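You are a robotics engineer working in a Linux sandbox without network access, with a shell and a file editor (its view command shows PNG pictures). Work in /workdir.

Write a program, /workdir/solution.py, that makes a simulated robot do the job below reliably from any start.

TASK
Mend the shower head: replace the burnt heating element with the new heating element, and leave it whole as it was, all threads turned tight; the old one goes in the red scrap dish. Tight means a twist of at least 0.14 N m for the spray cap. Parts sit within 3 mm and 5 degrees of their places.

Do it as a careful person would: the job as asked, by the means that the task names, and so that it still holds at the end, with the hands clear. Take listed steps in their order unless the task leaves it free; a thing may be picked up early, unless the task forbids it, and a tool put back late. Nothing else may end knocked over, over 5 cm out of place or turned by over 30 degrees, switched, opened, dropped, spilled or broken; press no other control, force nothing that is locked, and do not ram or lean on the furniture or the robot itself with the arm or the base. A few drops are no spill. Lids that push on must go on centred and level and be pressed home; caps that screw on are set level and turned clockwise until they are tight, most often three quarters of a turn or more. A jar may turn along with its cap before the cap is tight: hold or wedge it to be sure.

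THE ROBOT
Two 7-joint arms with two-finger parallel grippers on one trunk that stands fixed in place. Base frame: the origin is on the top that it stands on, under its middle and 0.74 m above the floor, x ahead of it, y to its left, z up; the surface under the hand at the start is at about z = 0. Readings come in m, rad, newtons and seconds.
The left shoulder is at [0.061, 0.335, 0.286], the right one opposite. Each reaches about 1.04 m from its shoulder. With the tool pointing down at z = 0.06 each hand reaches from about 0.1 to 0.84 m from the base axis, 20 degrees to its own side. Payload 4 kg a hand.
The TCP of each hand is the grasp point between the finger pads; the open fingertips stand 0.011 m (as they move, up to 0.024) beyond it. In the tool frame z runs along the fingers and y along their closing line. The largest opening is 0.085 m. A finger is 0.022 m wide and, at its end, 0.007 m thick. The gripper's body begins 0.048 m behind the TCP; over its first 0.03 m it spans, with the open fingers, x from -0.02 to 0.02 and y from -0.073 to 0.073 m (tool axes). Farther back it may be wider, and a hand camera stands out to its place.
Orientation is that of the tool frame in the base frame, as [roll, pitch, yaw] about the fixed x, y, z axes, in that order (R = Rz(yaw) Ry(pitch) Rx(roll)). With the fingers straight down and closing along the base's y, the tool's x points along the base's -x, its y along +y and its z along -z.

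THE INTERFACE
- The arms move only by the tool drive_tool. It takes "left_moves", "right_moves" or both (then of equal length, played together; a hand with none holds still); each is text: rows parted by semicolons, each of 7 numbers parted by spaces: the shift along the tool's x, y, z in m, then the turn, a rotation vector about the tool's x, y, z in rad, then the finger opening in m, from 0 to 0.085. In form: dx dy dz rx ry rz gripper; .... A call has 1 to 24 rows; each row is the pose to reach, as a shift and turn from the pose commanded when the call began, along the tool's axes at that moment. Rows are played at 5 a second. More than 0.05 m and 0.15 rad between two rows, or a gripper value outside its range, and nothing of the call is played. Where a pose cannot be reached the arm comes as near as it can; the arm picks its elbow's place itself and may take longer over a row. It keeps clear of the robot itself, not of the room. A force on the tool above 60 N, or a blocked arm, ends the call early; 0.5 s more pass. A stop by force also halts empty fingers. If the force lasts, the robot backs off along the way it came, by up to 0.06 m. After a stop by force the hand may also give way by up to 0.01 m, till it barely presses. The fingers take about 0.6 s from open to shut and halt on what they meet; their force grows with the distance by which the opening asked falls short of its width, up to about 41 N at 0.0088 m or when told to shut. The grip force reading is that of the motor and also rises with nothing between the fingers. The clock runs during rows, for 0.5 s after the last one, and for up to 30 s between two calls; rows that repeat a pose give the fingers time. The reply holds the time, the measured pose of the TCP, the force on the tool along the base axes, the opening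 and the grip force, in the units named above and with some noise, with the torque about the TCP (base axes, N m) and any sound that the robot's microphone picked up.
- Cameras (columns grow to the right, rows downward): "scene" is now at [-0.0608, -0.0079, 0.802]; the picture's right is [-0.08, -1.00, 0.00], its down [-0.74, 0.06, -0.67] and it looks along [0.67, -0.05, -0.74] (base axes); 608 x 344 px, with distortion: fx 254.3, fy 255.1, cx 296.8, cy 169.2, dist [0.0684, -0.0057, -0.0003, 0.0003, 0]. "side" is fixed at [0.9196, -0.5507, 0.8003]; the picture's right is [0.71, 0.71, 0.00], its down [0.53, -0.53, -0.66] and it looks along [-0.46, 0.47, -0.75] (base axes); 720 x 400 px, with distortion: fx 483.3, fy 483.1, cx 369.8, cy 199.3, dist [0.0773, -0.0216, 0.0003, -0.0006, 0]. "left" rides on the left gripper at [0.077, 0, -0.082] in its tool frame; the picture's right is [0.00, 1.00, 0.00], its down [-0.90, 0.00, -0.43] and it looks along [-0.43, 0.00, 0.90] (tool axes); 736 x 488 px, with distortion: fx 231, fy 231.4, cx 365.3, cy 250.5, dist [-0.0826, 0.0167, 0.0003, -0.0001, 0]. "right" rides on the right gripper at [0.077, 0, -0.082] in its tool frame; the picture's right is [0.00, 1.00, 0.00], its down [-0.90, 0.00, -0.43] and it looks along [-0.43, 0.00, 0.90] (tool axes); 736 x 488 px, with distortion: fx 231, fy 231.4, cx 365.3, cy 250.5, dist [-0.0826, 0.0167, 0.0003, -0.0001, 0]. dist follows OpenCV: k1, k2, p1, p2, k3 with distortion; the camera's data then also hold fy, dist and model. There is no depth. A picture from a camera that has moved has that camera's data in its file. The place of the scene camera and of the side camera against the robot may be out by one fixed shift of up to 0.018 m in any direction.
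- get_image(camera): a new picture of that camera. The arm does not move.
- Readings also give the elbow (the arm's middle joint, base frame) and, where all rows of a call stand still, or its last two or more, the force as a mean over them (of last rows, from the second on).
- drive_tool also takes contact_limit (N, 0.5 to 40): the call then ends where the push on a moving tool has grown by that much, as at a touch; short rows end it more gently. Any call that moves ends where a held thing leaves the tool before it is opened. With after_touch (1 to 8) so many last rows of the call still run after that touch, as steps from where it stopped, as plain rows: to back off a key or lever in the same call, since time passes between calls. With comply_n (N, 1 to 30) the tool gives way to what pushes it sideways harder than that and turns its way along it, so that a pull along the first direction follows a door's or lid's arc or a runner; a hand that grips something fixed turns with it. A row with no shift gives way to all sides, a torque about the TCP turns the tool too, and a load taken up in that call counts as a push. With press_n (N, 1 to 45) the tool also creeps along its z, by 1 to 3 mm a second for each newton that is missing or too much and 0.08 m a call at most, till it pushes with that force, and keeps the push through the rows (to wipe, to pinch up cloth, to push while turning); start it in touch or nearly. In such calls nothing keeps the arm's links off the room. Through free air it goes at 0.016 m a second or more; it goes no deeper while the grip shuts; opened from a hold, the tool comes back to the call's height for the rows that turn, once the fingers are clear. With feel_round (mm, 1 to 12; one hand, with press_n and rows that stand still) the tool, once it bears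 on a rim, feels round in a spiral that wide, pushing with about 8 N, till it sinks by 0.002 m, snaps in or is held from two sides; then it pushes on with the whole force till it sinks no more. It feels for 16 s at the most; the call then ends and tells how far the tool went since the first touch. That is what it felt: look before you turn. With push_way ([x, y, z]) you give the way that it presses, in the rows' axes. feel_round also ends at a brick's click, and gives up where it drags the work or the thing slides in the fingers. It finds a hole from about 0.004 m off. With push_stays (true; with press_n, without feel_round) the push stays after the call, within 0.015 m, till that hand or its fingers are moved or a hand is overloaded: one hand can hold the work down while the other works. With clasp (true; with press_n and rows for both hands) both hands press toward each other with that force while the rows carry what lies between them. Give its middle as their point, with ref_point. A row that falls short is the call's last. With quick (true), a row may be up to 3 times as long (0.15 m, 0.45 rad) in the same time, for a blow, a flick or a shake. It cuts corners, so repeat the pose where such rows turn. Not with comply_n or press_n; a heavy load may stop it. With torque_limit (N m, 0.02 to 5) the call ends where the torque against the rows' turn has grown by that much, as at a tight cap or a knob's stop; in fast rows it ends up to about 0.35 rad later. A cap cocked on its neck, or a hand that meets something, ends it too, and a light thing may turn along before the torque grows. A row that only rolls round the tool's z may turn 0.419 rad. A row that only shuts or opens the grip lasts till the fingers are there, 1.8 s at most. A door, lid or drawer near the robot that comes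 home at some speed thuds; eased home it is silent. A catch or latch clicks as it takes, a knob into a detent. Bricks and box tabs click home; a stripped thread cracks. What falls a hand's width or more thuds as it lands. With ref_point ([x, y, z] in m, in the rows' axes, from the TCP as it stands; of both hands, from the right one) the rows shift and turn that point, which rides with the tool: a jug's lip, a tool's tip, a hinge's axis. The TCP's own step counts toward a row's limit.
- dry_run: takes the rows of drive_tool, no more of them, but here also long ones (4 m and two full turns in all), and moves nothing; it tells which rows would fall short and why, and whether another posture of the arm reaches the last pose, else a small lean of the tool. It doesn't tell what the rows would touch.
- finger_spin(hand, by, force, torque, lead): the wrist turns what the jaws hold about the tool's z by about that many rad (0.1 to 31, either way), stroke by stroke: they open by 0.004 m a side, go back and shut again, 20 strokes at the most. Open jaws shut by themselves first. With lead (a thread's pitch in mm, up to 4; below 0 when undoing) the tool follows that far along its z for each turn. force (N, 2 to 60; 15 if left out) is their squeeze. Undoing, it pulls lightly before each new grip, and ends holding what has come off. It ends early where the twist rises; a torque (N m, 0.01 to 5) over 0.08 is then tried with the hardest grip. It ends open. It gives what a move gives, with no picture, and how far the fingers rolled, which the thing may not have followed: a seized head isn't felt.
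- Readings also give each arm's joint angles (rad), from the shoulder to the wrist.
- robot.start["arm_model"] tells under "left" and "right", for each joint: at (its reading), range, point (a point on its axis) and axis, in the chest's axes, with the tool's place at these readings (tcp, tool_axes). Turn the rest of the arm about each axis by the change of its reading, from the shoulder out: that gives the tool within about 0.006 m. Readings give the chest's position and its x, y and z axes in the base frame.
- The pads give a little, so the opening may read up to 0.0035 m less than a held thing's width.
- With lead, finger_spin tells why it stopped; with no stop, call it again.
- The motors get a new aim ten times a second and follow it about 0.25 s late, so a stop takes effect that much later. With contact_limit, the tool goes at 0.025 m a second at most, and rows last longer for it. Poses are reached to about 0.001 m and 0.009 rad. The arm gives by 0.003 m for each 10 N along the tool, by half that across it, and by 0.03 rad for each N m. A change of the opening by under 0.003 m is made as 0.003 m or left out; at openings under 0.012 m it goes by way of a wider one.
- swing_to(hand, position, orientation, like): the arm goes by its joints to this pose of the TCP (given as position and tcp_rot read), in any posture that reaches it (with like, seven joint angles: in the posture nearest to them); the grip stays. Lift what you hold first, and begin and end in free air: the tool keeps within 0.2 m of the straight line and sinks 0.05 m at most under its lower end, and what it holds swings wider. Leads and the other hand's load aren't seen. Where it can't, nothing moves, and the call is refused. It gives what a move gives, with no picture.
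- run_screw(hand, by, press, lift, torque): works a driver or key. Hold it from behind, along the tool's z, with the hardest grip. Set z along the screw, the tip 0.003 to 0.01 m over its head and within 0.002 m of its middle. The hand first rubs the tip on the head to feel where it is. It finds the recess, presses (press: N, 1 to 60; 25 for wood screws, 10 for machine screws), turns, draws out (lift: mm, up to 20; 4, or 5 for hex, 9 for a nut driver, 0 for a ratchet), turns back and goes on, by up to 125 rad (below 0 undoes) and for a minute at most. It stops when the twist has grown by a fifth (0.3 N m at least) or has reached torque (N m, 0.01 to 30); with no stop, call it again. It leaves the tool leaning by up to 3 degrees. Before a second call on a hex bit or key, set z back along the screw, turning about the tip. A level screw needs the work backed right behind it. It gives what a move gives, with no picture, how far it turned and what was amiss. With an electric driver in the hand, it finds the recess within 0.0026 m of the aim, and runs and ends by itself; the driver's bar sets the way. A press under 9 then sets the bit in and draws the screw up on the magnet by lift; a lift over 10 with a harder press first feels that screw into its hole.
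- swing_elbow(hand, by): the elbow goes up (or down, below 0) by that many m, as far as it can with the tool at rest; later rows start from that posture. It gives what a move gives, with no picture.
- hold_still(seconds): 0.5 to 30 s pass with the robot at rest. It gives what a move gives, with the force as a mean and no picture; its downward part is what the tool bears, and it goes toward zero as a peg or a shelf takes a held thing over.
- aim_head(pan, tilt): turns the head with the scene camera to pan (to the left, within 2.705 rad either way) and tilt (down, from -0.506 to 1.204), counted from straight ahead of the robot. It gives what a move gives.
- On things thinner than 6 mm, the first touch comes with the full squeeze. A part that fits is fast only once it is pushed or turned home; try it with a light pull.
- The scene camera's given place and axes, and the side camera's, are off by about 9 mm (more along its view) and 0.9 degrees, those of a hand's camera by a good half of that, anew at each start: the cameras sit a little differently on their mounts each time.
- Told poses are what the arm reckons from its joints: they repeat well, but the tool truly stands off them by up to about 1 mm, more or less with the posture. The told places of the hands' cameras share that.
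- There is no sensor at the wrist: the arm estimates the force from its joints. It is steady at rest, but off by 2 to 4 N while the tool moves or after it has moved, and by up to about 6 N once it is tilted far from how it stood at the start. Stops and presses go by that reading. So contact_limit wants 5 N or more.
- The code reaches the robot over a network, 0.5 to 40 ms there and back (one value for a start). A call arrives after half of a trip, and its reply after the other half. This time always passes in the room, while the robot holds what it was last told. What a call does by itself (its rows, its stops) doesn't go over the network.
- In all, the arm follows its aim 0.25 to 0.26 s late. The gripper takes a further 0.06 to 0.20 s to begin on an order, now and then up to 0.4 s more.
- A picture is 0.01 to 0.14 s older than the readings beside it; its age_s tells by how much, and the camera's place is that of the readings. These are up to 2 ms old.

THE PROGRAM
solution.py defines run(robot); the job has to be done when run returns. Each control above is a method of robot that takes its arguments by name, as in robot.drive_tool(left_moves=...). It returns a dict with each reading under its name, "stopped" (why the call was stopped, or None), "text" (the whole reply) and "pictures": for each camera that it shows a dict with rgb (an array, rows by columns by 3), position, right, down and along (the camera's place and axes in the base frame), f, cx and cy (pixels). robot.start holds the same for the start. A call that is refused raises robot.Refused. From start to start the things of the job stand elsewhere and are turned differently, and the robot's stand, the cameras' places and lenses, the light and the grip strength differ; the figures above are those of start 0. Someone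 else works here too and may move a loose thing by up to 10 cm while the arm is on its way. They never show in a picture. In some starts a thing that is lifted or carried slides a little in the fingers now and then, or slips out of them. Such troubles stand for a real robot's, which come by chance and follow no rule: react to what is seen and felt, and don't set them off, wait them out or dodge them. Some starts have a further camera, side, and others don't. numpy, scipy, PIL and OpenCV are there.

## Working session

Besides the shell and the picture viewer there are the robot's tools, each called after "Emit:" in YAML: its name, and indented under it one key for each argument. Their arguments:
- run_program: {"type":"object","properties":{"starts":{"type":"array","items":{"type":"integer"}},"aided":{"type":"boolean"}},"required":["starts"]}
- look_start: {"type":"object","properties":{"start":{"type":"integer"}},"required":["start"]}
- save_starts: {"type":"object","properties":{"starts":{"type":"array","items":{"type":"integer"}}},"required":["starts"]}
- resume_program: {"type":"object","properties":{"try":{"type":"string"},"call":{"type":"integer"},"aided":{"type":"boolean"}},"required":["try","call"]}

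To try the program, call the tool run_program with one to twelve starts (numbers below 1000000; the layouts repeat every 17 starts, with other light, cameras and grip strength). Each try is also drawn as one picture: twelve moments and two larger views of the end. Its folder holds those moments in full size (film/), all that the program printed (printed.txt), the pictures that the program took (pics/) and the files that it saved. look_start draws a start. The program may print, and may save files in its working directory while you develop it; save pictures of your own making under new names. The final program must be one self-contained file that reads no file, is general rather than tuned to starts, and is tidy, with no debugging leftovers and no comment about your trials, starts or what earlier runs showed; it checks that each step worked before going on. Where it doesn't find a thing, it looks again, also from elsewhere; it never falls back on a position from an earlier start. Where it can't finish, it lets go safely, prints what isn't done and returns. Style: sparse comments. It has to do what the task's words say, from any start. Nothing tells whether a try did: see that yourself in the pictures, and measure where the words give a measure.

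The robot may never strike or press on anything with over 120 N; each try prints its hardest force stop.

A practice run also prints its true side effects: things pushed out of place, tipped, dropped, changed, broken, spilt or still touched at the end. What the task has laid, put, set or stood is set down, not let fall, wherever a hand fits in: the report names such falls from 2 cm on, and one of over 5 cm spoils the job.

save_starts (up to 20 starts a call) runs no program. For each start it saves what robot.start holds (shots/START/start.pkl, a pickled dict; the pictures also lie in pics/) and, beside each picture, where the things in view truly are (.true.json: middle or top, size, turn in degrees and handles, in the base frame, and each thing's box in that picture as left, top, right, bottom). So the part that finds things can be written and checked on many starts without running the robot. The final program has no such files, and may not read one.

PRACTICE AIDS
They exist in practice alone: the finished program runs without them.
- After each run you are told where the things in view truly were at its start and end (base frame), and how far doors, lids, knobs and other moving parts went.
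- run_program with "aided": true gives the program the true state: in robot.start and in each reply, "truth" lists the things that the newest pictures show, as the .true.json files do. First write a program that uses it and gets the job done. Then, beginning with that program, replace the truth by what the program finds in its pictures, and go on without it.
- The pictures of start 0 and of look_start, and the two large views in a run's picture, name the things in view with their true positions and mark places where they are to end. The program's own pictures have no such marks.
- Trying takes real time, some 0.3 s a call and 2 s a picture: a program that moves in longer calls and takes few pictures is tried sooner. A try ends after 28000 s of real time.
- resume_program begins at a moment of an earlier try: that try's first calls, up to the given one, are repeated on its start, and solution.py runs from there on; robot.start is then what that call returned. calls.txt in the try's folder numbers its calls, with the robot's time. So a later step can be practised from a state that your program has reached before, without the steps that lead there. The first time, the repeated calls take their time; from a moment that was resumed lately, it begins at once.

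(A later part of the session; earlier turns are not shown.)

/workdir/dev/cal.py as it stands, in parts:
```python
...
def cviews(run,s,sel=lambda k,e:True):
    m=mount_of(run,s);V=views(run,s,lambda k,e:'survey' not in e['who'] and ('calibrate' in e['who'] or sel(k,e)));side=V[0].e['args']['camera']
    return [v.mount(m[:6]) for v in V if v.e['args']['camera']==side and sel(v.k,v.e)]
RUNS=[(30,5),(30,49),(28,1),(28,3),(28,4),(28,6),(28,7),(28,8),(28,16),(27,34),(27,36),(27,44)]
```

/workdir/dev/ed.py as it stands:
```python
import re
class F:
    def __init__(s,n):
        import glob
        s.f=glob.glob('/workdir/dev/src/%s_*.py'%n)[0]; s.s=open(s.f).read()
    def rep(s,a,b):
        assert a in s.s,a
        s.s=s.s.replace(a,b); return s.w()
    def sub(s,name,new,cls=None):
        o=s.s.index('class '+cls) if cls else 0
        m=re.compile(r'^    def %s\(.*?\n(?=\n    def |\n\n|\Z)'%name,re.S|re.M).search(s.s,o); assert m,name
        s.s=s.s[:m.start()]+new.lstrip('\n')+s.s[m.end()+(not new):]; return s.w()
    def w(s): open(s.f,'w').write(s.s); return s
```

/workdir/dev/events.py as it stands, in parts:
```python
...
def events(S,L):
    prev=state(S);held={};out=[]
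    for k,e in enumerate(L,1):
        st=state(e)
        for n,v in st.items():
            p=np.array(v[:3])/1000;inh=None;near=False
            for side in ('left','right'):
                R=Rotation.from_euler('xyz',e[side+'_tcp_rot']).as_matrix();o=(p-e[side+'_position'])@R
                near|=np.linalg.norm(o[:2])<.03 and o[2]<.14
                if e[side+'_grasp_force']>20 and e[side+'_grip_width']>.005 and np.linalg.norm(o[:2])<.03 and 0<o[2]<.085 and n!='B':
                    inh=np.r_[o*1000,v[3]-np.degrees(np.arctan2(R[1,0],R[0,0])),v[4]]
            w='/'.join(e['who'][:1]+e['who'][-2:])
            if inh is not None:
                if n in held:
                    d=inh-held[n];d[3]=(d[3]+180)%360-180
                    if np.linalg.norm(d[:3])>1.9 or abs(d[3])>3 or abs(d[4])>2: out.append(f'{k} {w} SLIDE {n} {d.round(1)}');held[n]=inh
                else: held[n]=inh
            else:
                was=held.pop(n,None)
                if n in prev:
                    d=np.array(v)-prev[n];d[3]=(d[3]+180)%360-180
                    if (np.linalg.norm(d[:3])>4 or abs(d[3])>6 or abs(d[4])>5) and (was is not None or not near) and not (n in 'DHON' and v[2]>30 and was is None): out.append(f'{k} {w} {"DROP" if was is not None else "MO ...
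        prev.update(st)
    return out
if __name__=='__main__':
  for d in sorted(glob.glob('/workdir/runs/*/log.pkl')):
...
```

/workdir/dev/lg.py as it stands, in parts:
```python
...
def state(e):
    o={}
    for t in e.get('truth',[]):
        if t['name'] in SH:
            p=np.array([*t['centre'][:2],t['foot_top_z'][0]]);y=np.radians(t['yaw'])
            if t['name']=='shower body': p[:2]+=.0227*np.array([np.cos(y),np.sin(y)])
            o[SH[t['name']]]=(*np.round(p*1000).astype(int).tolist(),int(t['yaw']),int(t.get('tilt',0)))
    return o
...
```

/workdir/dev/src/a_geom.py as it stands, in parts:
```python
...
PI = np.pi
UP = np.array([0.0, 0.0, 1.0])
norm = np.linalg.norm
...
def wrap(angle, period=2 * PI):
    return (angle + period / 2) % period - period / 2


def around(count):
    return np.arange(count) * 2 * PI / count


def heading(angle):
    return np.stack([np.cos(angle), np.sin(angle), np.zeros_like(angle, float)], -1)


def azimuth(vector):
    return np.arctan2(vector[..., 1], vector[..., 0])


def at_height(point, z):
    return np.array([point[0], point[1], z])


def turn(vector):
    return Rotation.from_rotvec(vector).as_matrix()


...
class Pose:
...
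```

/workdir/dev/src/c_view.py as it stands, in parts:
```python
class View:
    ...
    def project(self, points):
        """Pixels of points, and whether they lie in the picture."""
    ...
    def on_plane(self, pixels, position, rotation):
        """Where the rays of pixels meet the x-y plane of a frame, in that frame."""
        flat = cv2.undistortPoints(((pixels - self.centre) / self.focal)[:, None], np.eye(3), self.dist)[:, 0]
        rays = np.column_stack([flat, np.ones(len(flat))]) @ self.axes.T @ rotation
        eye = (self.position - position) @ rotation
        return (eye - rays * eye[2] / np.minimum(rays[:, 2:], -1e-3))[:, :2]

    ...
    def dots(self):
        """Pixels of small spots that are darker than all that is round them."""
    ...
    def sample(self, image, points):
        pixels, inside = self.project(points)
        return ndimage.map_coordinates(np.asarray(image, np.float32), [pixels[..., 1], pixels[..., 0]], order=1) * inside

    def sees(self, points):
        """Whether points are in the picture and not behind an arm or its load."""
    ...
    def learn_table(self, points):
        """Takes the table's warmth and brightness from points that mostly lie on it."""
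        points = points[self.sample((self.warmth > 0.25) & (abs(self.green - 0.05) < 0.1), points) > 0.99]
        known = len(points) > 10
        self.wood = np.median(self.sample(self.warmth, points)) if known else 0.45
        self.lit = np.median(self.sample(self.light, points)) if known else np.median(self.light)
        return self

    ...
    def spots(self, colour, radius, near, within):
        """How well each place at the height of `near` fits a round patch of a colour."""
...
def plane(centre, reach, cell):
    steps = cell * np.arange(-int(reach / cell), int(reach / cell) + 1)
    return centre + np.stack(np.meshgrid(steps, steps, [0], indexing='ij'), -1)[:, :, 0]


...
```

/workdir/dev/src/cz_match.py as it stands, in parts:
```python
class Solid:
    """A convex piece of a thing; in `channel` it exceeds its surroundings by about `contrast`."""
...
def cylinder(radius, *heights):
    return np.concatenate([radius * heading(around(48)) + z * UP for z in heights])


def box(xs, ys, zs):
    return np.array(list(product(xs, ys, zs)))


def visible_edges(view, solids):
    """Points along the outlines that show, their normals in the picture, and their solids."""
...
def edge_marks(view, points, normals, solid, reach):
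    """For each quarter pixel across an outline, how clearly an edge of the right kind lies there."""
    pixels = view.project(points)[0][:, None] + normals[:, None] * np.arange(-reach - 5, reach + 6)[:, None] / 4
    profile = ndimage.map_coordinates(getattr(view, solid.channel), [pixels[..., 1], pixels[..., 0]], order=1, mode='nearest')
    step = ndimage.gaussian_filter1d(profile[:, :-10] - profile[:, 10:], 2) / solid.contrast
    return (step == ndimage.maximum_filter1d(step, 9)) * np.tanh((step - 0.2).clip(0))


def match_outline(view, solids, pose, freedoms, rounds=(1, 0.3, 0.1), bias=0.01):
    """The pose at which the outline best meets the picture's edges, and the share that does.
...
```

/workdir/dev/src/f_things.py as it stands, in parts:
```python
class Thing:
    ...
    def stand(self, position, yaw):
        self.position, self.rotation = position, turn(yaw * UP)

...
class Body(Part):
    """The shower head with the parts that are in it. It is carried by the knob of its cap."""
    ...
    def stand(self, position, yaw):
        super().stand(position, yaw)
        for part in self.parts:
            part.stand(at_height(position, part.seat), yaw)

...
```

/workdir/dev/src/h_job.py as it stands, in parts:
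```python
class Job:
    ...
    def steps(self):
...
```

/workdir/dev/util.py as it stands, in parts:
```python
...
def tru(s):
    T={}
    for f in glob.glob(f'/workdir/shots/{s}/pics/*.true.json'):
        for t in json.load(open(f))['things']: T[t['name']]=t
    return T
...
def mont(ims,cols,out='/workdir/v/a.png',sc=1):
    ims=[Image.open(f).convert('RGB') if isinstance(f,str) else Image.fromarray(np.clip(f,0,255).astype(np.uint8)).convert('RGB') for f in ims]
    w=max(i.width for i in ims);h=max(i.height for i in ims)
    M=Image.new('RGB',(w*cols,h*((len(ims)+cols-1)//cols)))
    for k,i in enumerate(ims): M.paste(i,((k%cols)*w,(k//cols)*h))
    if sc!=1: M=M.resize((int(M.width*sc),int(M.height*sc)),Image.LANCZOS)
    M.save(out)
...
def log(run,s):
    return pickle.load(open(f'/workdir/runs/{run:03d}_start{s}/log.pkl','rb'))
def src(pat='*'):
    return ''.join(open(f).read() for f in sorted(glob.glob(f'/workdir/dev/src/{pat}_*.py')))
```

View /workdir/v/a.png

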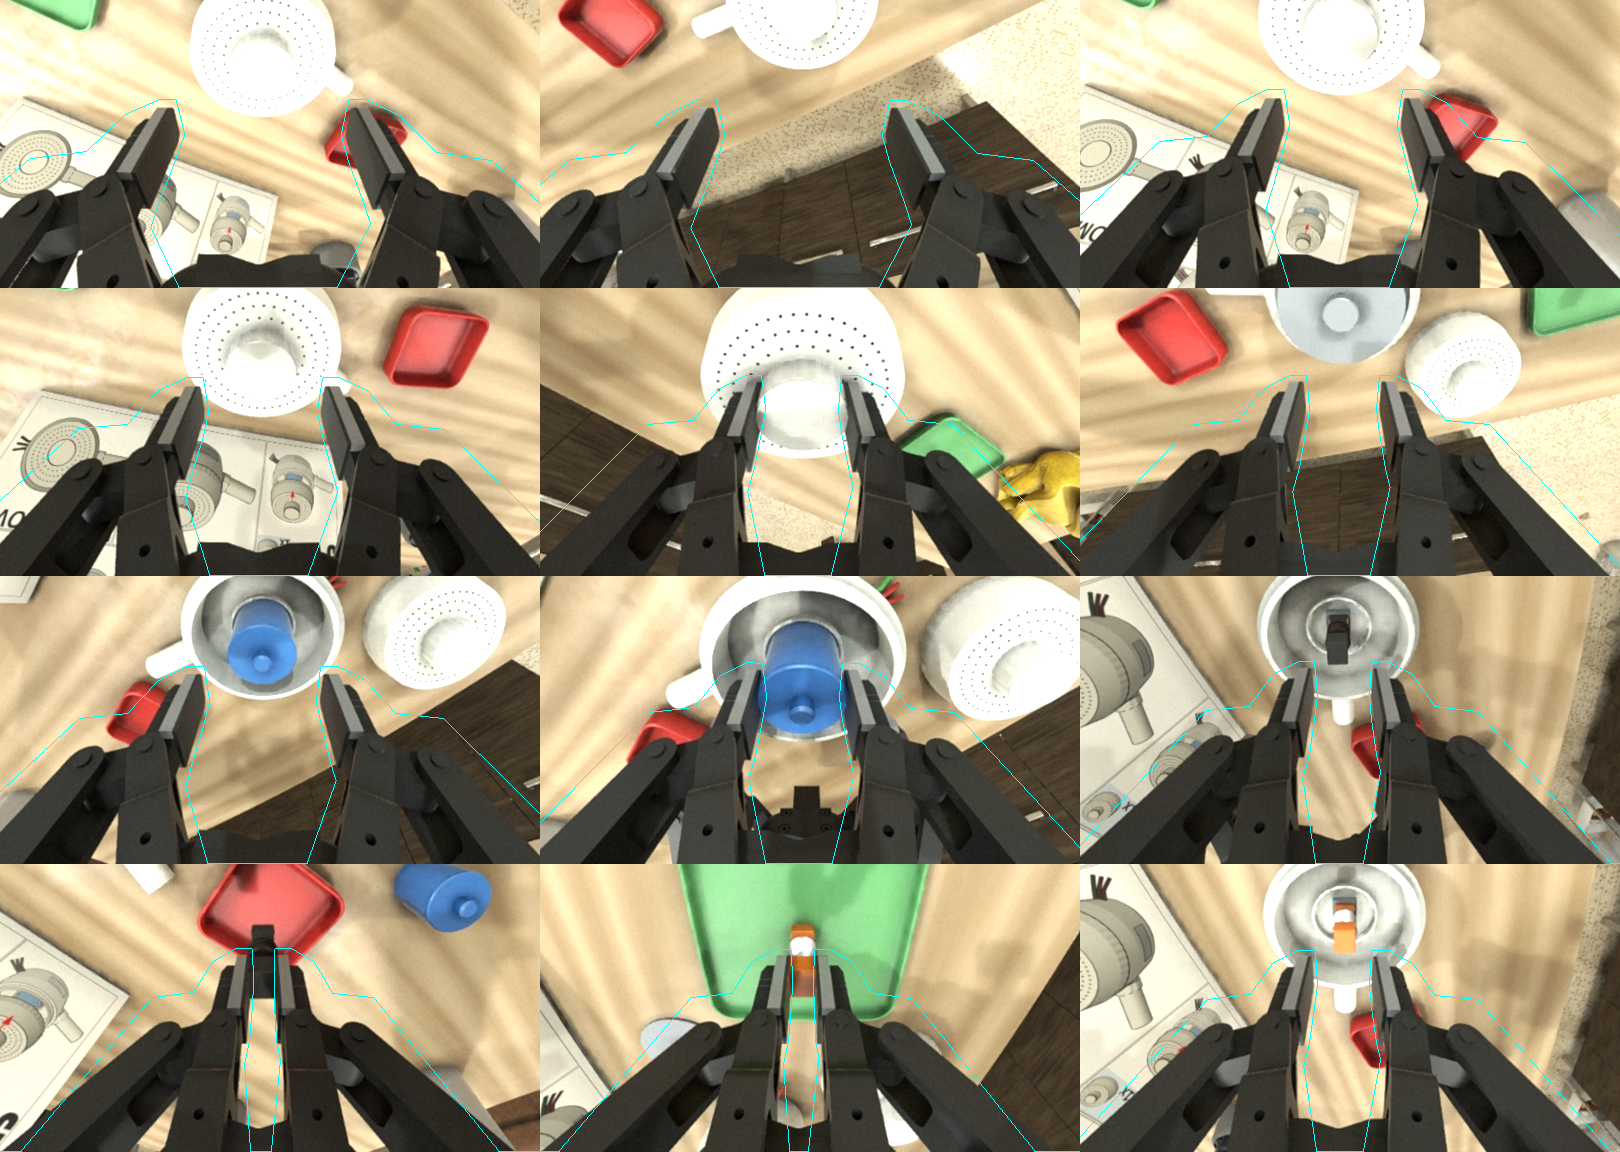

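```bash
cd /workdir/dev; cat > t16.py <<'E'
from cal import *
# oblique views of the element, rectified on a vertical plane through its axis
ims=[]
for run,s in RUNS:
    for v in cviews(run,s):
        st=state(v.e)
        for n in 'NHD':
            if n not in st or st[n][2]>6: continue
            c=np.array(st[n][:3])/1000;d=v.position-c-[0,0,.02]
            if d[2]/norm(d)<.72 and v.sees(c+np.array([[0,0,0],[0,0,.05]])).all():
                u=heading(azimuth(d)+PI/2);g=c+np.arange(-125,126)[None,:,None]*.0002*u+np.arange(400,-101,-1)[:,None,None]*.0002*UP
                a=np.dstack([v.sample(v.rgb[...,j],g) for j in range(3)])*1.2;a[::25,::25]=(0,0,255);a[400,::5]=0
                ims.append((n,norm(d),a,np.degrees(wrap(azimuth(d)-np.radians(st[n][3]),PI)).round(),np.degrees(np.arcsin(d[2]/norm(d))).round()))
ims=sorted([i for i in ims if i[0]=='N'],key=lambda i:i[1])[:7]
print([i[3:] for i in ims]);mont([i[2] for i in ims],7)
E
python t16.py
```

```text
[(np.float64(-2.0), np.float64(39.0)), (np.float64(22.0), np.float64(38.0)), (np.float64(-1.0), np.float64(37.0)), (np.float64(27.0), np.float64(39.0)), (np.float64(-74.0), np.float64(40.0)), (np.float64(-26.0), np.float64(38.0)), (np.float64(-38.0), np.float64(43.0))]
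```

View /workdir/v/a.png

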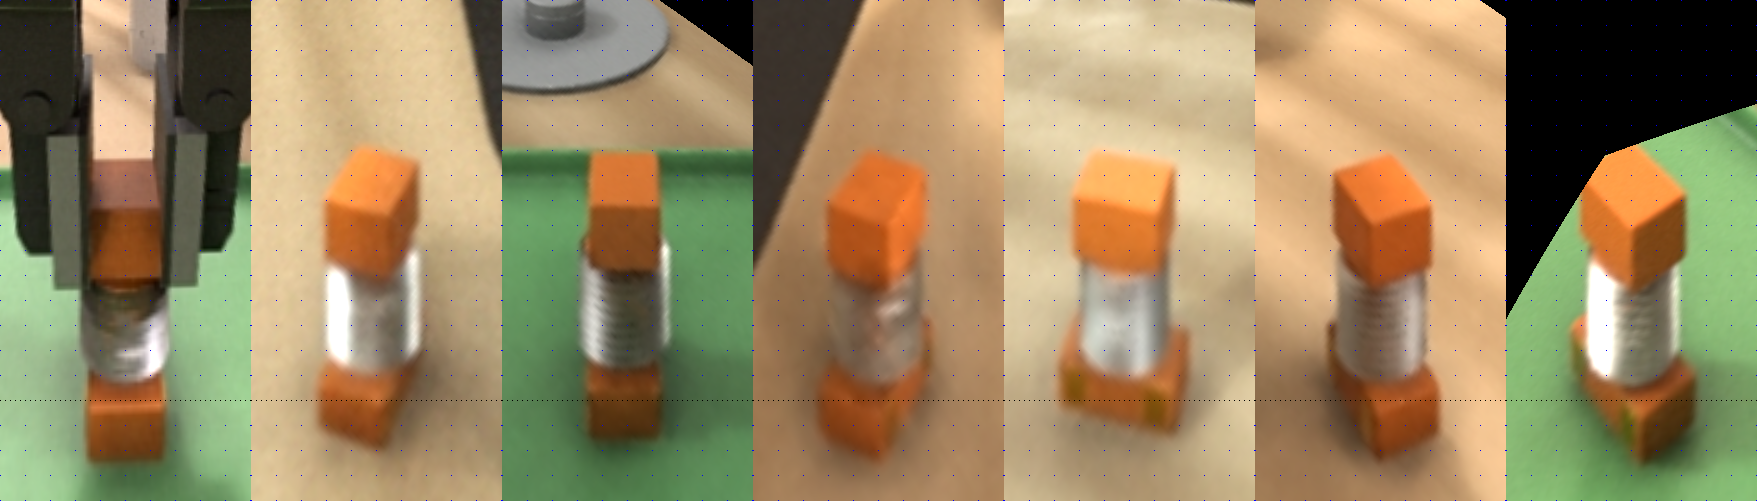

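```bash
cd /workdir/dev; cat >> src/cz_match.py <<'E'


def ring_misses(view, dots, face):
    """How far dots lie from the nearest ring of holes in the cap's face."""
    radii = norm(view.on_plane(dots, face.position, face.rotation), axis=1)
    return radii - HOLE_RINGS[abs(radii[:, None] - HOLE_RINGS).argmin(1)]


def match_holes(view, face, freedoms):
    """The pose of the cap's face, from a rough one, and the dots that are its holes."""
    radii = norm(plane(np.zeros(3), 0.05, 0.001), axis=2) - HOLE_RINGS[1]
    pattern = np.cos(2 * PI * radii / 0.008) * (abs(radii) < 0.012)
    votes = []
    for z in np.arange(-3, 4) * 0.005:
        flat = view.on_plane(view.dots, face.position + z * face.rotation[:, 2], face.rotation)
        _, most, _, (y, x) = cv2.minMaxLoc(cv2.filter2D(np.histogram2d(*1000 * flat.T, np.arange(-180.5, 181))[0], -1, pattern))
        votes.append((most, (x - 180) / 1000, (y - 180) / 1000, z))
    face = Pose(face.position + face.rotation @ max(votes)[1:], face.rotation)
    for tolerance in (0.0025, 0.002, 0.001):
        holes = view.dots[abs(ring_misses(view, view.dots, face)) < tolerance]
        if len(holes) > 12:
            fit = least_squares(lambda x: 1000 * ring_misses(view, holes, face.moved(x @ freedoms)),
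                                np.zeros(len(freedoms)), loss='soft_l1', f_scale=0.2)
            face = face.moved(fit.x @ freedoms)
    misses = abs(ring_misses(view, view.dots, face))
    return face, view.dots[(misses < 0.0008) & ((misses < 0.0008).sum() > 0.7 * (misses < 0.004).sum())]
E
cat > x.py <<'E'
from ed import F
import glob
m=F('cz')
m.s='''

HOLE_RINGS = np.array([0.029, 0.037, 0.045])
SHIFTS, SPIN = 0.01 * np.eye(6)[:3], 0.3 * np.eye(6)[5:]
'''+m.s; m.w()
m.rep("""        motion = scale * steps[best] @ freedoms
        pose = Pose(pose.position + motion[:3], turn(motion[3:]) @ pose.rotation)
""","""        pose = pose.moved(scale * steps[best] @ freedoms)
""")
m.rep(".astype(int)].mean(1)",".astype(int)].sum(1) / (len(points) + 10)")
a=F('a'); a.s+='''
    def moved(self, motion):
        return Pose(self.position + motion[:3], turn(motion[3:]) @ self.rotation)
'''; a.w()
b=F('b')
b.rep("half + 0.016), tip - 0.014), (0.0135, (half, half + 0.02), tip - 0.034)","half + 0.013), tip - 0.014), (0.0135, (half, half + 0.016), tip - 0.036)")
b.rep("(0.019, (half + 0.002, half + 0.032), tip - 0.042), (0.02, (0, 0.045 + 0.6 * half)","(0.019, (half + 0.002, half + 0.028), tip - 0.046), (0.02, (0, 0.04 + 0.5 * half)")
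b.rep("(-0.075, -0.09)","(-0.058, -0.08)")
f=F('f')
i=f.s.index("    yaw = property")
f.s='''

class Thing:
    """A thing on the table; `position` is the middle of its foot."""

    def __init__(self, name, colour, solids):
        self.name, self.colour, self.solids = name, colour, solids
        self.radius = norm(solids[0].points[:, :2], axis=1).max()
        self.height = max(solid.points[:, 2].max() for solid in solids)
        self.position, self.rotation = np.zeros(3), np.eye(3)

'''+f.s[i:]; f.w()
f.rep('''        return [(self.middle + UP * self.height / 2, self.radius)]
''','''        return [(self.middle + UP * self.height / 2, self.radius)]

    def likely_places(self, view):
        """Where it was, and where patches of its colour are."""
        rise = 0.6 * self.height * UP
        return [self.position] + [place - rise for place, _ in patches([view], self.colour, self.radius, self.position + rise, 0.16)[:3]]

    def match(self, view, place):
        return match_outline(view, self.solids, Pose(place, turn(self.yaw * UP)), SHIFTS[:2])

    def sight(self, view):
        """Its likeliest pose, and how much of what should show there does."""
        return max((self.match(view, place) for place in self.likely_places(view)), key=lambda found: found[1])


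class Dish(Thing):
    def __init__(self, name, colour, side, height, contrast):
        corners = box(*[(0.015 - side / 2, side / 2 - 0.015)] * 2, [0])
        super().__init__(name, colour, [Solid(np.concatenate([c + cylinder(0.015, 0.002, height) for c in corners]), 'red', contrast)])

    def match(self, view, place):
        return match_any_yaw(view, self.solids, place, around(3) / 4, np.r_[SHIFTS[:2], SPIN])
''')
f.rep('''    def __init__(self, name, colour, radius, height, width, hold, seat=0.0, snaps=False):
        super().__init__(name, colour, radius, height)
''','''    def __init__(self, name, colour, solids, width, hold, seat=0.0, snaps=False):
        super().__init__(name, colour, solids)
''')
f.rep('''class Element(Part):
    def __init__(self, name, colour):
        super().__init__(name, colour, 0.014, 0.043, 0.014, 0.0535, 0.036, snaps=True)
''','''class Cap(Part):
    FACE = 0.038

    def __init__(self):
        solids = [Solid(np.r_[cylinder(0.06, 0, 0.018), cylinder(0.055, self.FACE)]), Solid(cylinder(0.022, self.FACE, 0.056))]
        super().__init__('spray cap', 'white', solids, 0.044, 0.0625, 0.056)
        self.holes = None

    def sight(self, view, freedoms=SHIFTS):
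        face, self.holes = match_holes(view, Pose(self.position + self.FACE * self.rotation[:, 2], self.rotation), freedoms)
        return Pose(face.position - self.FACE * face.rotation[:, 2], face.rotation), len(self.holes) / 50


class Disc(Part):
    def __init__(self):
        solids = [Solid(cylinder(0.042, 0, 0.003), 'warmth', -0.15), Solid(cylinder(0.011, 0.003, 0.016))]
        super().__init__('baffle disc', 'grey', solids, 0.022, 0.0295, 0.084)


class Chamber(Part):
    def __init__(self):
        solids = [Solid(cylinder(*size), 'warmth', -0.4) for size in ((0.022, 0, 0.048), (0.005, 0.048, 0.057))]
        super().__init__('heating chamber', 'blue', solids, 0.044, 0.054, 0.036, snaps=True)


class Element(Part):
    def __init__(self, name, colour, *look):
        foot, head = box((-0.012, 0.012), (-0.007, 0.007), (0, 0.01)), box((-0.01, 0.01), (-0.007, 0.007), (0.03, 0.043))
        coil = Solid(cylinder(0.009, 0.01, 0.03), *(look if colour == 'black' else ()))
        super().__init__(name, colour, [Solid(foot, *look), coil, Solid(head, *look)], 0.014, 0.0535, 0.036, snaps=True)

    def match(self, view, place):
        return match_any_yaw(view, self.solids, place, self.yaw + around(6) / 2 - PI / 2, np.r_[SHIFTS[:2], SPIN])
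''')
f.rep('''        super().__init__('shower head', 'white', 0.06, 0.065, 0.044, 0.1185)
        self.parts = parts
''','''        self.barrel = Solid(np.r_[cylinder(0.05, 0), cylinder(0.059, 0.015, 0.056)])
        self.rims = [Solid(cylinder(radius, z), 'light', contrast, flat=True) for radius, z, contrast in
                     ((0.055, 0.065, 0.1), (0.05, 0.065, -0.1), (0.026, 0.043, 0.06), (0.0235, 0.043, -0.06))]
        pipe = cylinder(0.0115, -0.125, -0.075)[:, ::-1] + 0.024 * UP
        wires = [np.r_[box([0.064], (y - 0.0015, y + 0.0015), [0.014]), box([0.079], (1.8 * y - 0.0015, 1.8 * y + 0.0015), [0.014])]
                 for y in (-0.005, 0, 0.005)]
        self.leads = [Solid(pipe, 'warmth', -0.15)] + [Solid(wire, 'red', c) for wire, c in zip(wires, (0.25, 0.25, -0.2))]
        super().__init__('shower head', 'white', [self.barrel, *self.rims, *self.leads], 0.044, 0.1185)
        self.parts = parts

    def sight(self, view):
        if self.parts and isinstance(self.parts[-1], Cap):
            pose, share = self.parts[-1].sight(view)
        else:
            pose, share = super().sight(view)
        pose, seen = match_any_yaw(view, self.leads + self.bulk(), at_height(pose.position, 0), self.yaw + around(12), SPIN)
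        return Pose(pose.position, pose.rotation if seen > 0.25 else self.rotation, seen), share

    def match(self, view, place):
        return match_outline(view, self.rims + self.bulk(), Pose(place, turn(self.yaw * UP)), SHIFTS[:2])

    def bulk(self):
        return [self.barrel] + [solid.moved(part.seat * UP, shown=False) for part in self.parts for solid in part.solids]
''')
m.rep('''def ring_misses(''','''def match_any_yaw(view, solids, place, yaws, freedoms):
    rough = max((match_outline(view, solids, Pose(place, turn(yaw * UP)), freedoms, [1]) for yaw in yaws), key=lambda found: found[1])
    return match_outline(view, solids, rough[0], freedoms, [0.5, 0.25, 0.1])


def ring_misses(''')
c=F('c')
c.s=c.s[:c.s.index('def best_spot')]+'''def patches(views, colour, radius, near, within):
    """Places of round patches of a colour with their scores, the best first."""
    grids, scores = zip(*[view.spots(colour, radius, near, within) for view in views])
    score = np.max(scores, 0)
    peaks = (score == ndimage.maximum_filter(score, 9)) & (score > 0.08)
    return sorted(zip(grids[0][peaks], score[peaks]), key=lambda patch: -patch[1])
''';c.w()
c.rep("""                'black':""","""                'grey': lambda: (warmth < -0.28) & (warmth > -0.9) & (abs(green) < 0.13) & (light > -0.7),
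                'blue': lambda: (warmth < -0.85) & (green < 0.22),
                'orange': lambda: (warmth > 0.5) & (green > -0.2) & (self.red > 0.3),
                'black':""")
h=F('h')
h.s=h.s[:h.s.index("        self.dish = Thing")]+'''        self.dish = Dish('scrap dish', 'red', 0.09, 0.025, 0.4)
        self.tray = Dish('tray', 'green', 0.14, 0.012, -0.3)
        self.cap, self.disc, self.chamber = Cap(), Disc(), Chamber()
        self.old = Element('burnt element', 'black', 'light', -0.4)
        self.new = Element('new element', 'orange', 'warmth', 0.4)
'''+h.s[h.s.index("        self.body = Body"):]
h.w()
E
python x.py; sed -i 's/{pat}_\*.py/{pat}_*.py/' util.py
cat > vt.py <<'E'
import sys,time
from cal import *
rng=np.random.default_rng(0)
def setup(st):
    T=dict(C=Cap(),D=Disc(),H=Chamber(),O=Element('o','black','light',-.4),N=Element('n','orange','warmth',.4),R=Dish('d','red',.09,.025,.4))
    for n,t in T.items():
        if n in st: t.stand(np.array(st[n][:3])/1000,np.radians(st[n][3]))
    b=st['B'];T['B']=Body([T[n] for n in 'ONHDC' if n in st and norm(np.subtract(st[n][:2],b[:2]))<25 and abs(st[n][2]/1000-T[n].seat)<.006])
    T['B'].position=np.array(b[:3])/1000;T['B'].rotation=turn(np.radians(b[3])*UP)
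    return T
def cases(runs):
  for run,s in runs:
    S,L=log(run,s);st=state(S);ST={}
    for k,e in enumerate(L,1): st={**st,**state(e)};ST[k]=st
    del L
    for v in cviews(run,s):
        side=v.e['args']['camera'];tcp=np.array(v.e[side+'_position']);st=ST[v.k];T=setup(st);now=state(v.e)
        held=[n for n in 'CDHON' if n in now and v.e[side+'_grasp_force']>20 and norm(T[n].position+T[n].hold*UP-tcp)<.012][:1]
        v.learn_table(at_height(tcp,0)+plane(np.zeros(3),.2,.02))
        yield s,v,T,now,held,tcp,side
if __name__=='__main__':
  R=[]
  for s,v,T,now,held,tcp,side in cases(RUNS[:int(sys.argv[2])]):
    if 'locate' not in v.e['who']: continue
    for n in held:
        if T[n] not in T['B'].parts: v.solids+=[x.moved(T[n].position,T[n].rotation) for x in T[n].solids]
    for n in sys.argv[1]:
        t=T[n]
        if n not in now or n in held or t in T['B'].parts or t.position[2]>.006 or norm((t.position-tcp)[:2])>.1: continue
        p,y=t.position,t.yaw
        t.stand(p+rng.normal(0,rng.choice([.002,.008,.04]),3)*[1,1,0],y+rng.normal(0,.5))
        t0=time.time();pose,share=t.sight(v);dt=time.time()-t0
        Rt=Rotation.from_euler('xyz',v.e[side+'_tcp_rot']).as_matrix()
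        e=(pose.position-p)@Rt*1000;dy=np.degrees(wrap(azimuth(pose.rotation[:,0])-y,{'B':2*PI,'R':PI/2}.get(n,PI))) if n in 'BRON' else 0
        key=n+(T['B'].parts[-1].name[:3] if n=='B' and T['B'].parts else '')+('+'+held[0] if held else '')
        R.append((key,s,v.k,*e,dy,share,pose.cost,dt))
        if norm(e[:2])>2.2 or abs(dy)>2.5 or share<.4: print('  bad',key,s,v.k,np.round(R[-1][3:],2))
  for key in sorted({r[0] for r in R}):
    a=np.array([r[3:] for r in R if r[0]==key]);print(key.ljust(8),len(a),'mean',np.median(a[:,:4],0).round(1),'sd',a[:,:4].std(0).round(1),'share',np.percentile(a[:,4],[0,50]).round(2),'seen',np.percentile(a[:,5],[0,50]).round(2),'t%.2f'%a[:,6].mean())
E
python vt.py BCDHNR 12
```

```text
  bad Bspr 5 36 [ -0.73  -0.65  -0.   -15.35   2.     0.2    0.11]
  bad Bspr 5 49 [ -0.81  -0.56  -0.   -20.16   2.04   0.17   0.11]
  bad Bspr 5 65 [-0.84  0.27  0.   -6.27  1.94  0.21  0.11]
  bad Bspr+C 5 96 [ -0.13  -0.85  -0.   -21.3    1.2    0.2    0.11]
  bad Bbaf 5 107 [ 0.51 -0.78 -0.   -5.99  0.61  0.23  0.12]
  bad Bhea 5 128 [-13.93 -15.25  -0.01  10.18   0.12   0.1    0.11]
  bad Bhea 5 130 [  0.44  -0.53  -0.   -36.07   0.61   0.21   0.12]
  bad Bhea 5 134 [ 1.09  1.45 -0.    7.58  0.29  0.16  0.11]
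  bad Bo 5 165 [132.01  86.28  -0.13  18.81   0.15   0.05   0.13]
  bad Bo 5 169 [-11.82  -1.99   0.02 -33.92   0.17   0.21   0.12]
  bad R+O 5 187 [-1.61 -2.02  0.01  0.27  0.35  0.    0.03]
  bad Bn+H 5 234 [-0.78 -0.88  0.   18.06  0.64  0.24  0.12]
  bad Bhea 5 248 [-24.37  -0.56   0.05  48.39   0.18   0.12   0.14]
  bad Bhea 5 261 [-23.22  -1.24   0.     7.16   0.2    0.1    0.13]
  bad Bspr 49 36 [  0.59  -0.5    0.   -38.42   2.02   0.22   0.1 ]
  bad Bspr 49 49 [  0.56  -0.52   0.   -30.78   2.04   0.23   0.1 ]
  bad Bspr 49 90 [ 0.47 -0.41 -0.   17.79  2.    0.21  0.1 ]
  bad Bhea 49 148 [  3.43 -15.64   0.03 -67.76   0.12   0.19   0.1 ]
  bad Bhea 1 105 [-27.8  -17.     0.2   87.84   0.1    0.1    0.11]
  bad Bo 1 141 [-91.02   1.16   0.27  19.42   0.15   0.13   0.1 ]
  bad R+O 1 163 [-2.22  0.58  0.   -0.43  0.4   0.    0.02]
  bad B+N 1 184 [ -0.13  -0.95  -0.   -10.94   0.61   0.24   0.11]
  bad Bn+H 1 210 [-0.17 -0.48 -0.   67.2   0.72  0.22  0.12]
  bad Bhea+D 1 243 [ -1.57  -0.28   0.   -38.31   0.63   0.12   0.12]
  bad Bspr+C 3 96 [  0.36  -0.21  -0.   -31.58   1.24   0.24   0.11]
  bad Bhea 3 140 [ 0.1  -0.18 -0.    9.18  0.62  0.22  0.12]
  bad N 4 208 [-11.37   0.3    0.05   2.84   0.32   0.     0.05]
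  bad B+N 4 220 [ 0.75  0.1   0.   12.72  0.72  0.21  0.1 ]
  bad Bn+H 4 249 [ -0.13  -0.66  -0.   -11.02   0.7    0.18   0.1 ]
  bad Bhea+D 4 277 [-0.22 -0.67 -0.   22.05  0.55  0.06  0.11]
  bad Bbaf+C 4 300 [  7.02   5.38   0.01 -32.58   0.14   0.01   0.11]
  bad Bspr 6 36 [  0.71  -0.04   0.   -30.05   1.98   0.25   0.1 ]
  bad Bspr 6 49 [  0.76  -0.13   0.   -22.98   2.04   0.22   0.1 ]
  bad Bspr 6 92 [-0.53  0.29  0.   40.13  1.98  0.25  0.1 ]
  bad Bspr+C 6 104 [ -0.33   0.07   0.01 -20.21   1.26   0.25   0.1 ]
  bad Bhea 6 159 [  0.28   0.11   0.   -38.34   0.59   0.2    0.12]
  bad N 6 228 [ 0.31  0.03 -0.   -0.92  0.4   0.    0.05]
  bad B+N 6 240 [ 0.55 -0.53  0.   55.19  0.66  0.2   0.09]
  bad Bspr 7 69 [ 0.92  0.49 -0.01 23.26  2.    0.2   0.1 ]
  bad Bhea 8 144 [ -0.04  -0.5    0.   -17.14   0.63   0.24   0.1 ]
  bad N 8 207 [ 2.37 -0.49  0.01  1.5   0.44  0.    0.04]
  bad Bhea+D 8 288 [2.19 2.28 0.01 1.1  0.29 0.33 0.11]
  bad B+N 34 221 [-0.22 -0.22 -0.   31.95  0.67  0.24  0.1 ]
  bad Bspr 36 36 [ 0.52  0.14  0.   -9.91  2.02  0.22  0.1 ]
  bad Bspr 36 49 [  0.5    0.21   0.   -12.17   2.02   0.2    0.1 ]
  bad Bspr 36 83 [  0.91  -0.4    0.   -15.24   2.     0.22   0.1 ]
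  bad N 36 209 [-11.65  -0.14   0.05   1.4    0.3    0.     0.05]
  bad Bn+H 36 248 [  0.05   0.77  -0.   -26.54   0.66   0.25   0.11]
  bad R+C 36 306 [-4.05  4.37  0.   35.    0.    0.    0.  ]
  bad Bspr+C 36 345 [ -0.22  -0.47   0.   -26.31   1.26   0.25   0.14]
  bad Bspr 44 49 [  1.71   1.39  -0.   -21.97   2.     0.24   0.1 ]
  bad Bhea+D 44 253 [ 0.41  0.36 -0.   30.05  0.58  0.23  0.12]
  bad Bbaf+C 44 279 [-1.3   0.03  0.   32.54  0.64  0.24  0.11]
  bad Bspr 44 323 [-0.14 -0.61 -0.    2.67  2.02  0.24  0.13]
B+N      10 mean [ 0.1 -0.2 -0.   0.3] sd [ 0.5  0.8  0.  18.9] share [0.6  0.67] seen [0.2  0.25] t0.10
Bbaf     12 mean [-0.6  0.2  0.  -0.6] sd [0.5 0.6 0.  1.6] share [0.56 0.61] seen [0.23 0.28] t0.11
Bbaf+C   7 mean [ 0.1 -0.   0.   0.1] sd [ 2.7  2.   0.  17.4] share [0.14 0.64] seen [0.01 0.26] t0.11
Bhea     20 mean [ 0.   0.2 -0.  -0. ] sd [ 9.4  5.9  0.  30. ] share [0.1  0.58] seen [0.1  0.25] t0.11
Bhea+D   7 mean [-0.2  0.2  0.   0.2] sd [ 1.1  0.9  0.  20.1] share [0.29 0.55] seen [0.06 0.28] t0.12
Bn       2 mean [ 0.5 -0.6 -0.  -0.1] sd [0.9 0.4 0.  0.1] share [0.69 0.71] seen [0.3  0.32] t0.11
Bn+H     9 mean [ 0.   0.3 -0.  -0.4] sd [ 0.5  0.6  0.  24.6] share [0.64 0.72] seen [0.18 0.28] t0.11
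Bo       15 mean [ 0.1 -0.3 -0.  -0.1] sd [41.5 21.6  0.1 11.2] share [0.15 0.69] seen [0.05 0.31] t0.11
Bspr     56 mean [-0.   0.  -0.  -0.1] sd [ 0.6  0.6  0.  11.7] share [1.92 2.01] seen [0.17 0.27] t0.11
Bspr+C   48 mean [-0.2  0.   0.   0.2] sd [0.5 0.6 0.  7.1] share [1.18 1.28] seen [0.2  0.33] t0.12
C        8 mean [0.2 0.1 0.3 0. ] sd [0.7 0.7 0.2 0. ] share [0.84 2.03] seen [0. 0.] t0.04
D        9 mean [ 0.2  0.  -0.   0. ] sd [0.5 0.6 0.  0. ] share [0.5  0.72] seen [0. 0.] t0.02
D+N      1 mean [-0.7 -0.3 -0.   0. ] sd [0. 0. 0. 0.] share [0.51 0.51] seen [0. 0.] t0.01
H        9 mean [-0.1 -0.1  0.   0. ] sd [0.4 0.8 0.  0. ] share [0.55 0.6 ] seen [0. 0.] t0.01
N        15 mean [ 0.1 -0.1  0.   0.3] sd [4.1 0.5 0.1 1.1] share [0.3  0.47] seen [0. 0.] t0.04
R+C      1 mean [-4.   4.4  0.  35. ] sd [0. 0. 0. 0.] share [0. 0.] seen [0. 0.] t0.00
R+O      10 mean [-1.6  0.2  0.   0.2] sd [0.5 0.8 0.  0.7] share [0.35 0.43] seen [0. 0.] t0.03
```

```bash
cd /workdir/dev; cat > draw.py <<'E'
from vt import *
def draw(v,solids,pose,size=420,txt=''):
    E=[e for e in visible_edges(v,[x.moved(pose.position,pose.rotation) for x in solids]) if len(e[0])]
    px=np.concatenate([v.project(e[0])[0] for e in E]);c=(px.min(0)+px.max(0))/2;k=size/(np.ptp(px,axis=0).max()+24)
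    a=cv2.warpAffine((v.rgb*1.2).clip(0,255).astype(np.uint8),np.array([[k,0,size/2-k*c[0]],[0,k,size/2-k*c[1]]]),(size,size),flags=cv2.INTER_CUBIC)
    for e in E:
        m=edge_marks(v,*e,12);q=(2.5*3.5*ndimage.gaussian_filter1d(m,3.5)).clip(0,1)[:,12]
        for p,w in zip(v.project(e[0])[0],q): cv2.circle(a,tuple(((p-c)*k+size/2).round().astype(int)),1,(int(255*(1-w)),int(255*w),255*int(w<.3)),-1)
    cv2.putText(a,txt,(2,14),0,.5,(0,0,255));return a
E
cat > t17.py <<'E'
from draw import *
ims=[]
W={(5,36):'B',(5,96):'B',(5,128):'B',(5,165):'B',(5,134):'B',(5,187):'R',(4,208):'N',(4,220):'B',(4,300):'B',(4,237):'H',(4,265):'D',(6,228):'N'}
for s,v,T,now,held,tcp,side in cases([(30,5),(28,4),(28,6)]):
    if (s,v.k) in W:
        t=T[W[s,v.k]];ims.append(draw(v,t.solids[1:]+t.bulk() if t is T['B'] else t.solids,t,txt=f'{s} {v.k}'))
mont(ims,4)
E
python t17.py
```

```text
(no output)
```

View /workdir/v/a.png

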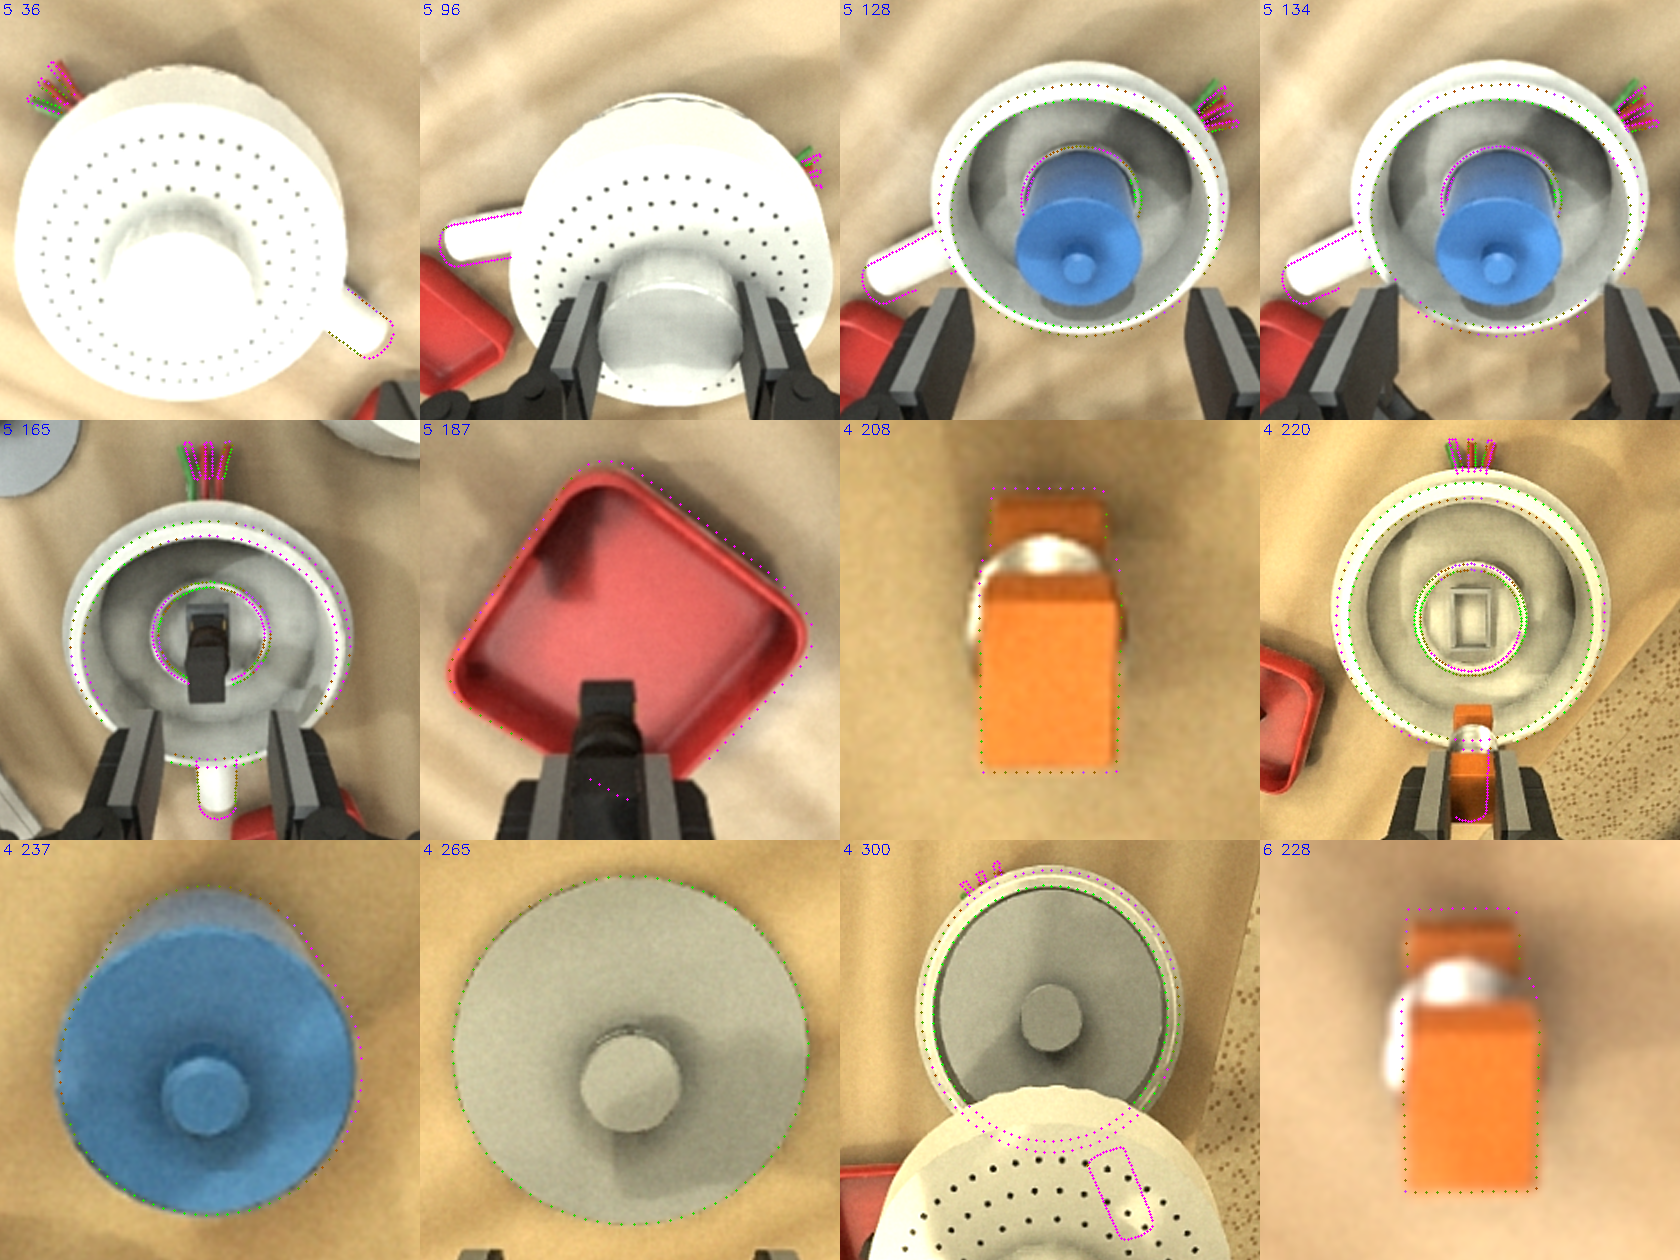

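```bash
cd /workdir/dev; cat > geo.py <<'E'
from vt import *
which=sys.argv[1];C=[]
for s,v,T,now,held,tcp,side in cases(RUNS):
    n={'pipe':'B','wire':'B','rim':'B','N':'N','H':'H','R':'R','D':'D'}[which];t=T[n]
    if n not in now or (n!='B' and t in T['B'].parts) or (t.position[2]>.006 and n not in held) or norm((t.position-tcp)[:2])>(.1 if n=='B' else .17): continue
    if which=='rim' and T['C'] in T['B'].parts: continue
    for h in held:
        if T[h] not in T['B'].parts and h!=n: v.solids+=[x.moved(T[h].position,T[h].rotation) for x in T[h].solids]
    if rng.random()<(.2 if n=='B' else .5):
        v.rgb=v.e=v.green=None;C.append((v,t))
print(len(C))
XYT=np.r_[SHIFTS[:2],SPIN]
def dish(p):
    return [Solid(np.concatenate([c+cylinder(p[2],z) for h,z in ((p[0],.025),(p[1],p[3])) for c in box(*[(p[2]-h,h-p[2])]*2,[0])]),'red',.4)]
M={'pipe':([.011,.123,.024],lambda p,t:[Solid(cylinder(p[0],-p[1],-.08)[:,::-1]+p[2]*UP,'warmth',-.15)]+t.bulk(),SPIN),
'wire':([.014,.079,.005,.009,.002,.014,.066],lambda p,t:[Solid(np.r_[box([p[6]],(k*p[2]-p[4],k*p[2]+p[4]),[p[5]]),box([p[1]],(k*p[3]-p[4],k*p[3]+p[4]),[p[0]])],'red',c,flat=True) for k,c in zip((-1,0,1),(.25,.25,-.2))]+t.bulk(),SPIN),
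'rim':([.055,.05,.026,.0235,.065,.043],lambda p,t:[Solid(cylinder(p[i],p[4+i//2]),'light',c,flat=True) for i,c in enumerate((.1,-.1,.06,-.06))]+t.bulk(),SHIFTS[:2]),
'N':([.011,.007,.01,.01,.007,.03,.043,.009],lambda p,t:[Solid(box((-p[0],p[0]),(-p[1],p[1]),(0,p[2])),'warmth',.4),Solid(cylinder(p[7],p[2],p[5])),Solid(box((-p[3],p[3]),(-p[4],p[4]),(p[5],p[6])),'warmth',.4)],XYT),
'H':([.022,.022,.048,0],lambda p,t:[Solid(np.r_[cylinder(p[0],p[3]),cylinder(p[1],p[2])],'warmth',-.4)],SHIFTS[:2]),
'D':([.042,.003],lambda p,t:[Solid(cylinder(p[0],0,p[1]),'warmth',-.15)],SHIFTS[:2]),
'R':([.045,.042,.012,.003],lambda p,t:dish(p),XYT)}
p,mk,fr=M[which];p=np.array(p)
P=[Pose(t.position,t.rotation) for v,t in C]
if which in('pipe','wire'):
    for (v,t),q in zip(C,P):
        r,sh=t.sight(v)
        if norm(r.position-q.position)<.003:q.position=r.position
f=lambda p:np.mean([match_outline(v,mk(p,t),q,fr,(.25,.08))[1] for (v,t),q in zip(C,P)])
best=f(p);print(best)
for d in (.002,.001,.001,.0005,.00025):
    for i in range(len(p)):
        for sg in (1,-1):
            while 1:
                q=p.copy();q[i]+=sg*d;x=f(q)
                if x>best+1e-3:p,best=q,x
                else:break
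print(which,(p*1000).round(2),best)
E
(for w in pipe wire rim D; do python geo.py $w; done > g1.txt 2>&1 &  for w in N H R; do python geo.py $w; done > g2.txt 2>&1; wait); cat g1.txt g2.txt
```

```text
71
Traceback (most recent call last):
  File "/workdir/dev/geo.py", line 26, in <module>
    r,sh=t.sight(v)
         ~~~~~~~^^^
  File "solution", line 877, in sight
  File "solution", line 818, in sight
  File "solution", line 392, in match_holes
  File "solution", line 216, in dots
AttributeError: 'NoneType' object has no attribute 'mean'
71
Traceback (most recent call last):
  File "/workdir/dev/geo.py", line 26, in <module>
    r,sh=t.sight(v)
         ~~~~~~~^^^
  File "solution", line 877, in sight
  File "solution", line 818, in sight
  File "solution", line 392, in match_holes
  File "solution", line 216, in dots
AttributeError: 'NoneType' object has no attribute 'mean'
31
0.6259497231052767
rim [55.   50.   26.5  23.75 64.5  41.  ] 0.6725556100568464
51
0.60675496
D [42.  3.] 0.60675496
68
0.35432923278387857
N [11.5   6.5  10.    8.75  7.   31.   42.   12.  ] 0.47922350685386095
34
0.4644761208225699
H [22.25 22.   46.   -1.25] 0.5308059278656455
96
0.4400344789028168
R [44.5 42.  14.5  4. ] 0.5016420483589172
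```

```bash
cd /workdir/dev; grep -h -A12 '"new heating' ../shots/0/pics/*scene.true.json | tr -d ' \n' | cut -c1-300; echo; python - <<'E'
from util import *
print({k:v.get('size') for k,v in tru(0).items()})
for r,s in [(30,5),(30,49),(28,1),(28,7),(27,36),(27,44)]:
    S,L=log(r,s);print(s,sorted({round(e[x+'_grip_width']*1000,1) for e in L for x in ('left','right') if e[x+'_grasp_force']>20}))
E
cat > t18.py <<'E'
from draw import *
ims=[]
W={(4,208):'N',(4,237):'H',(4,245):'H',(4,216):'N',(6,228):'N',(6,236):'N'}
for s,v,T,now,held,tcp,side in cases([(28,4),(28,6)]):
    if (s,v.k) in W:
        t=T[W[s,v.k]];p,sh=match_outline(v,t.solids,Pose(t.position,t.rotation),SHIFTS[:2]);ims.append(draw(v,t.solids,p,txt=f'{s} {v.k} {sh:.2f}'))
        v.rgb=np.dstack([v.warmth*60+100]*3);ims.append(draw(v,t.solids,p))
mont(ims,4)
E
python t18.py
```

```text
{"time_s":0.0,"things":[{"name":"showerbody","centre":[0.615,-0.154,0.033],"size":[0.205,0.12,0.065],"yaw":38.0,"tilt":0,"foot_top_z":[0.0,0.065],"box":[298,164,337,192]},{"name":"newheatingelement","centre":[0.841,-0.154,0.026],"size":[0.024,0.016,0.043],"yaw":24.0,"tilt":0,"foot_top_z":[0.004,0.04

{'shower body': [0.205, 0.12, 0.065], 'new heating element': [0.024, 0.016, 0.043], 'spray cap': [0.12, 0.12, 0.056], 'shower scrap': [0.084, 0.084], 'shower leaflet': [0.42, 0.193, 0.265], 'red scrap dish': [0.09, 0.09, 0.025]}
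5 [0.0, 14.0, 22.0, 43.6, 43.9]
49 [0.0, 14.1, 21.8, 43.7, 44.0]
1 [0.0, 14.0, 21.6, 22.0, 43.2, 43.6, 44.0, 44.4, 44.8, 45.6]
7 [0.0, 14.1, 21.8, 22.1, 43.2, 43.5, 44.2]
36 [0.0, 14.1, 21.6, 22.1, 42.9, 43.2, 43.5, 44.0]
44 [0.0, 14.0, 21.5, 22.0, 43.2, 43.5, 44.0]
```

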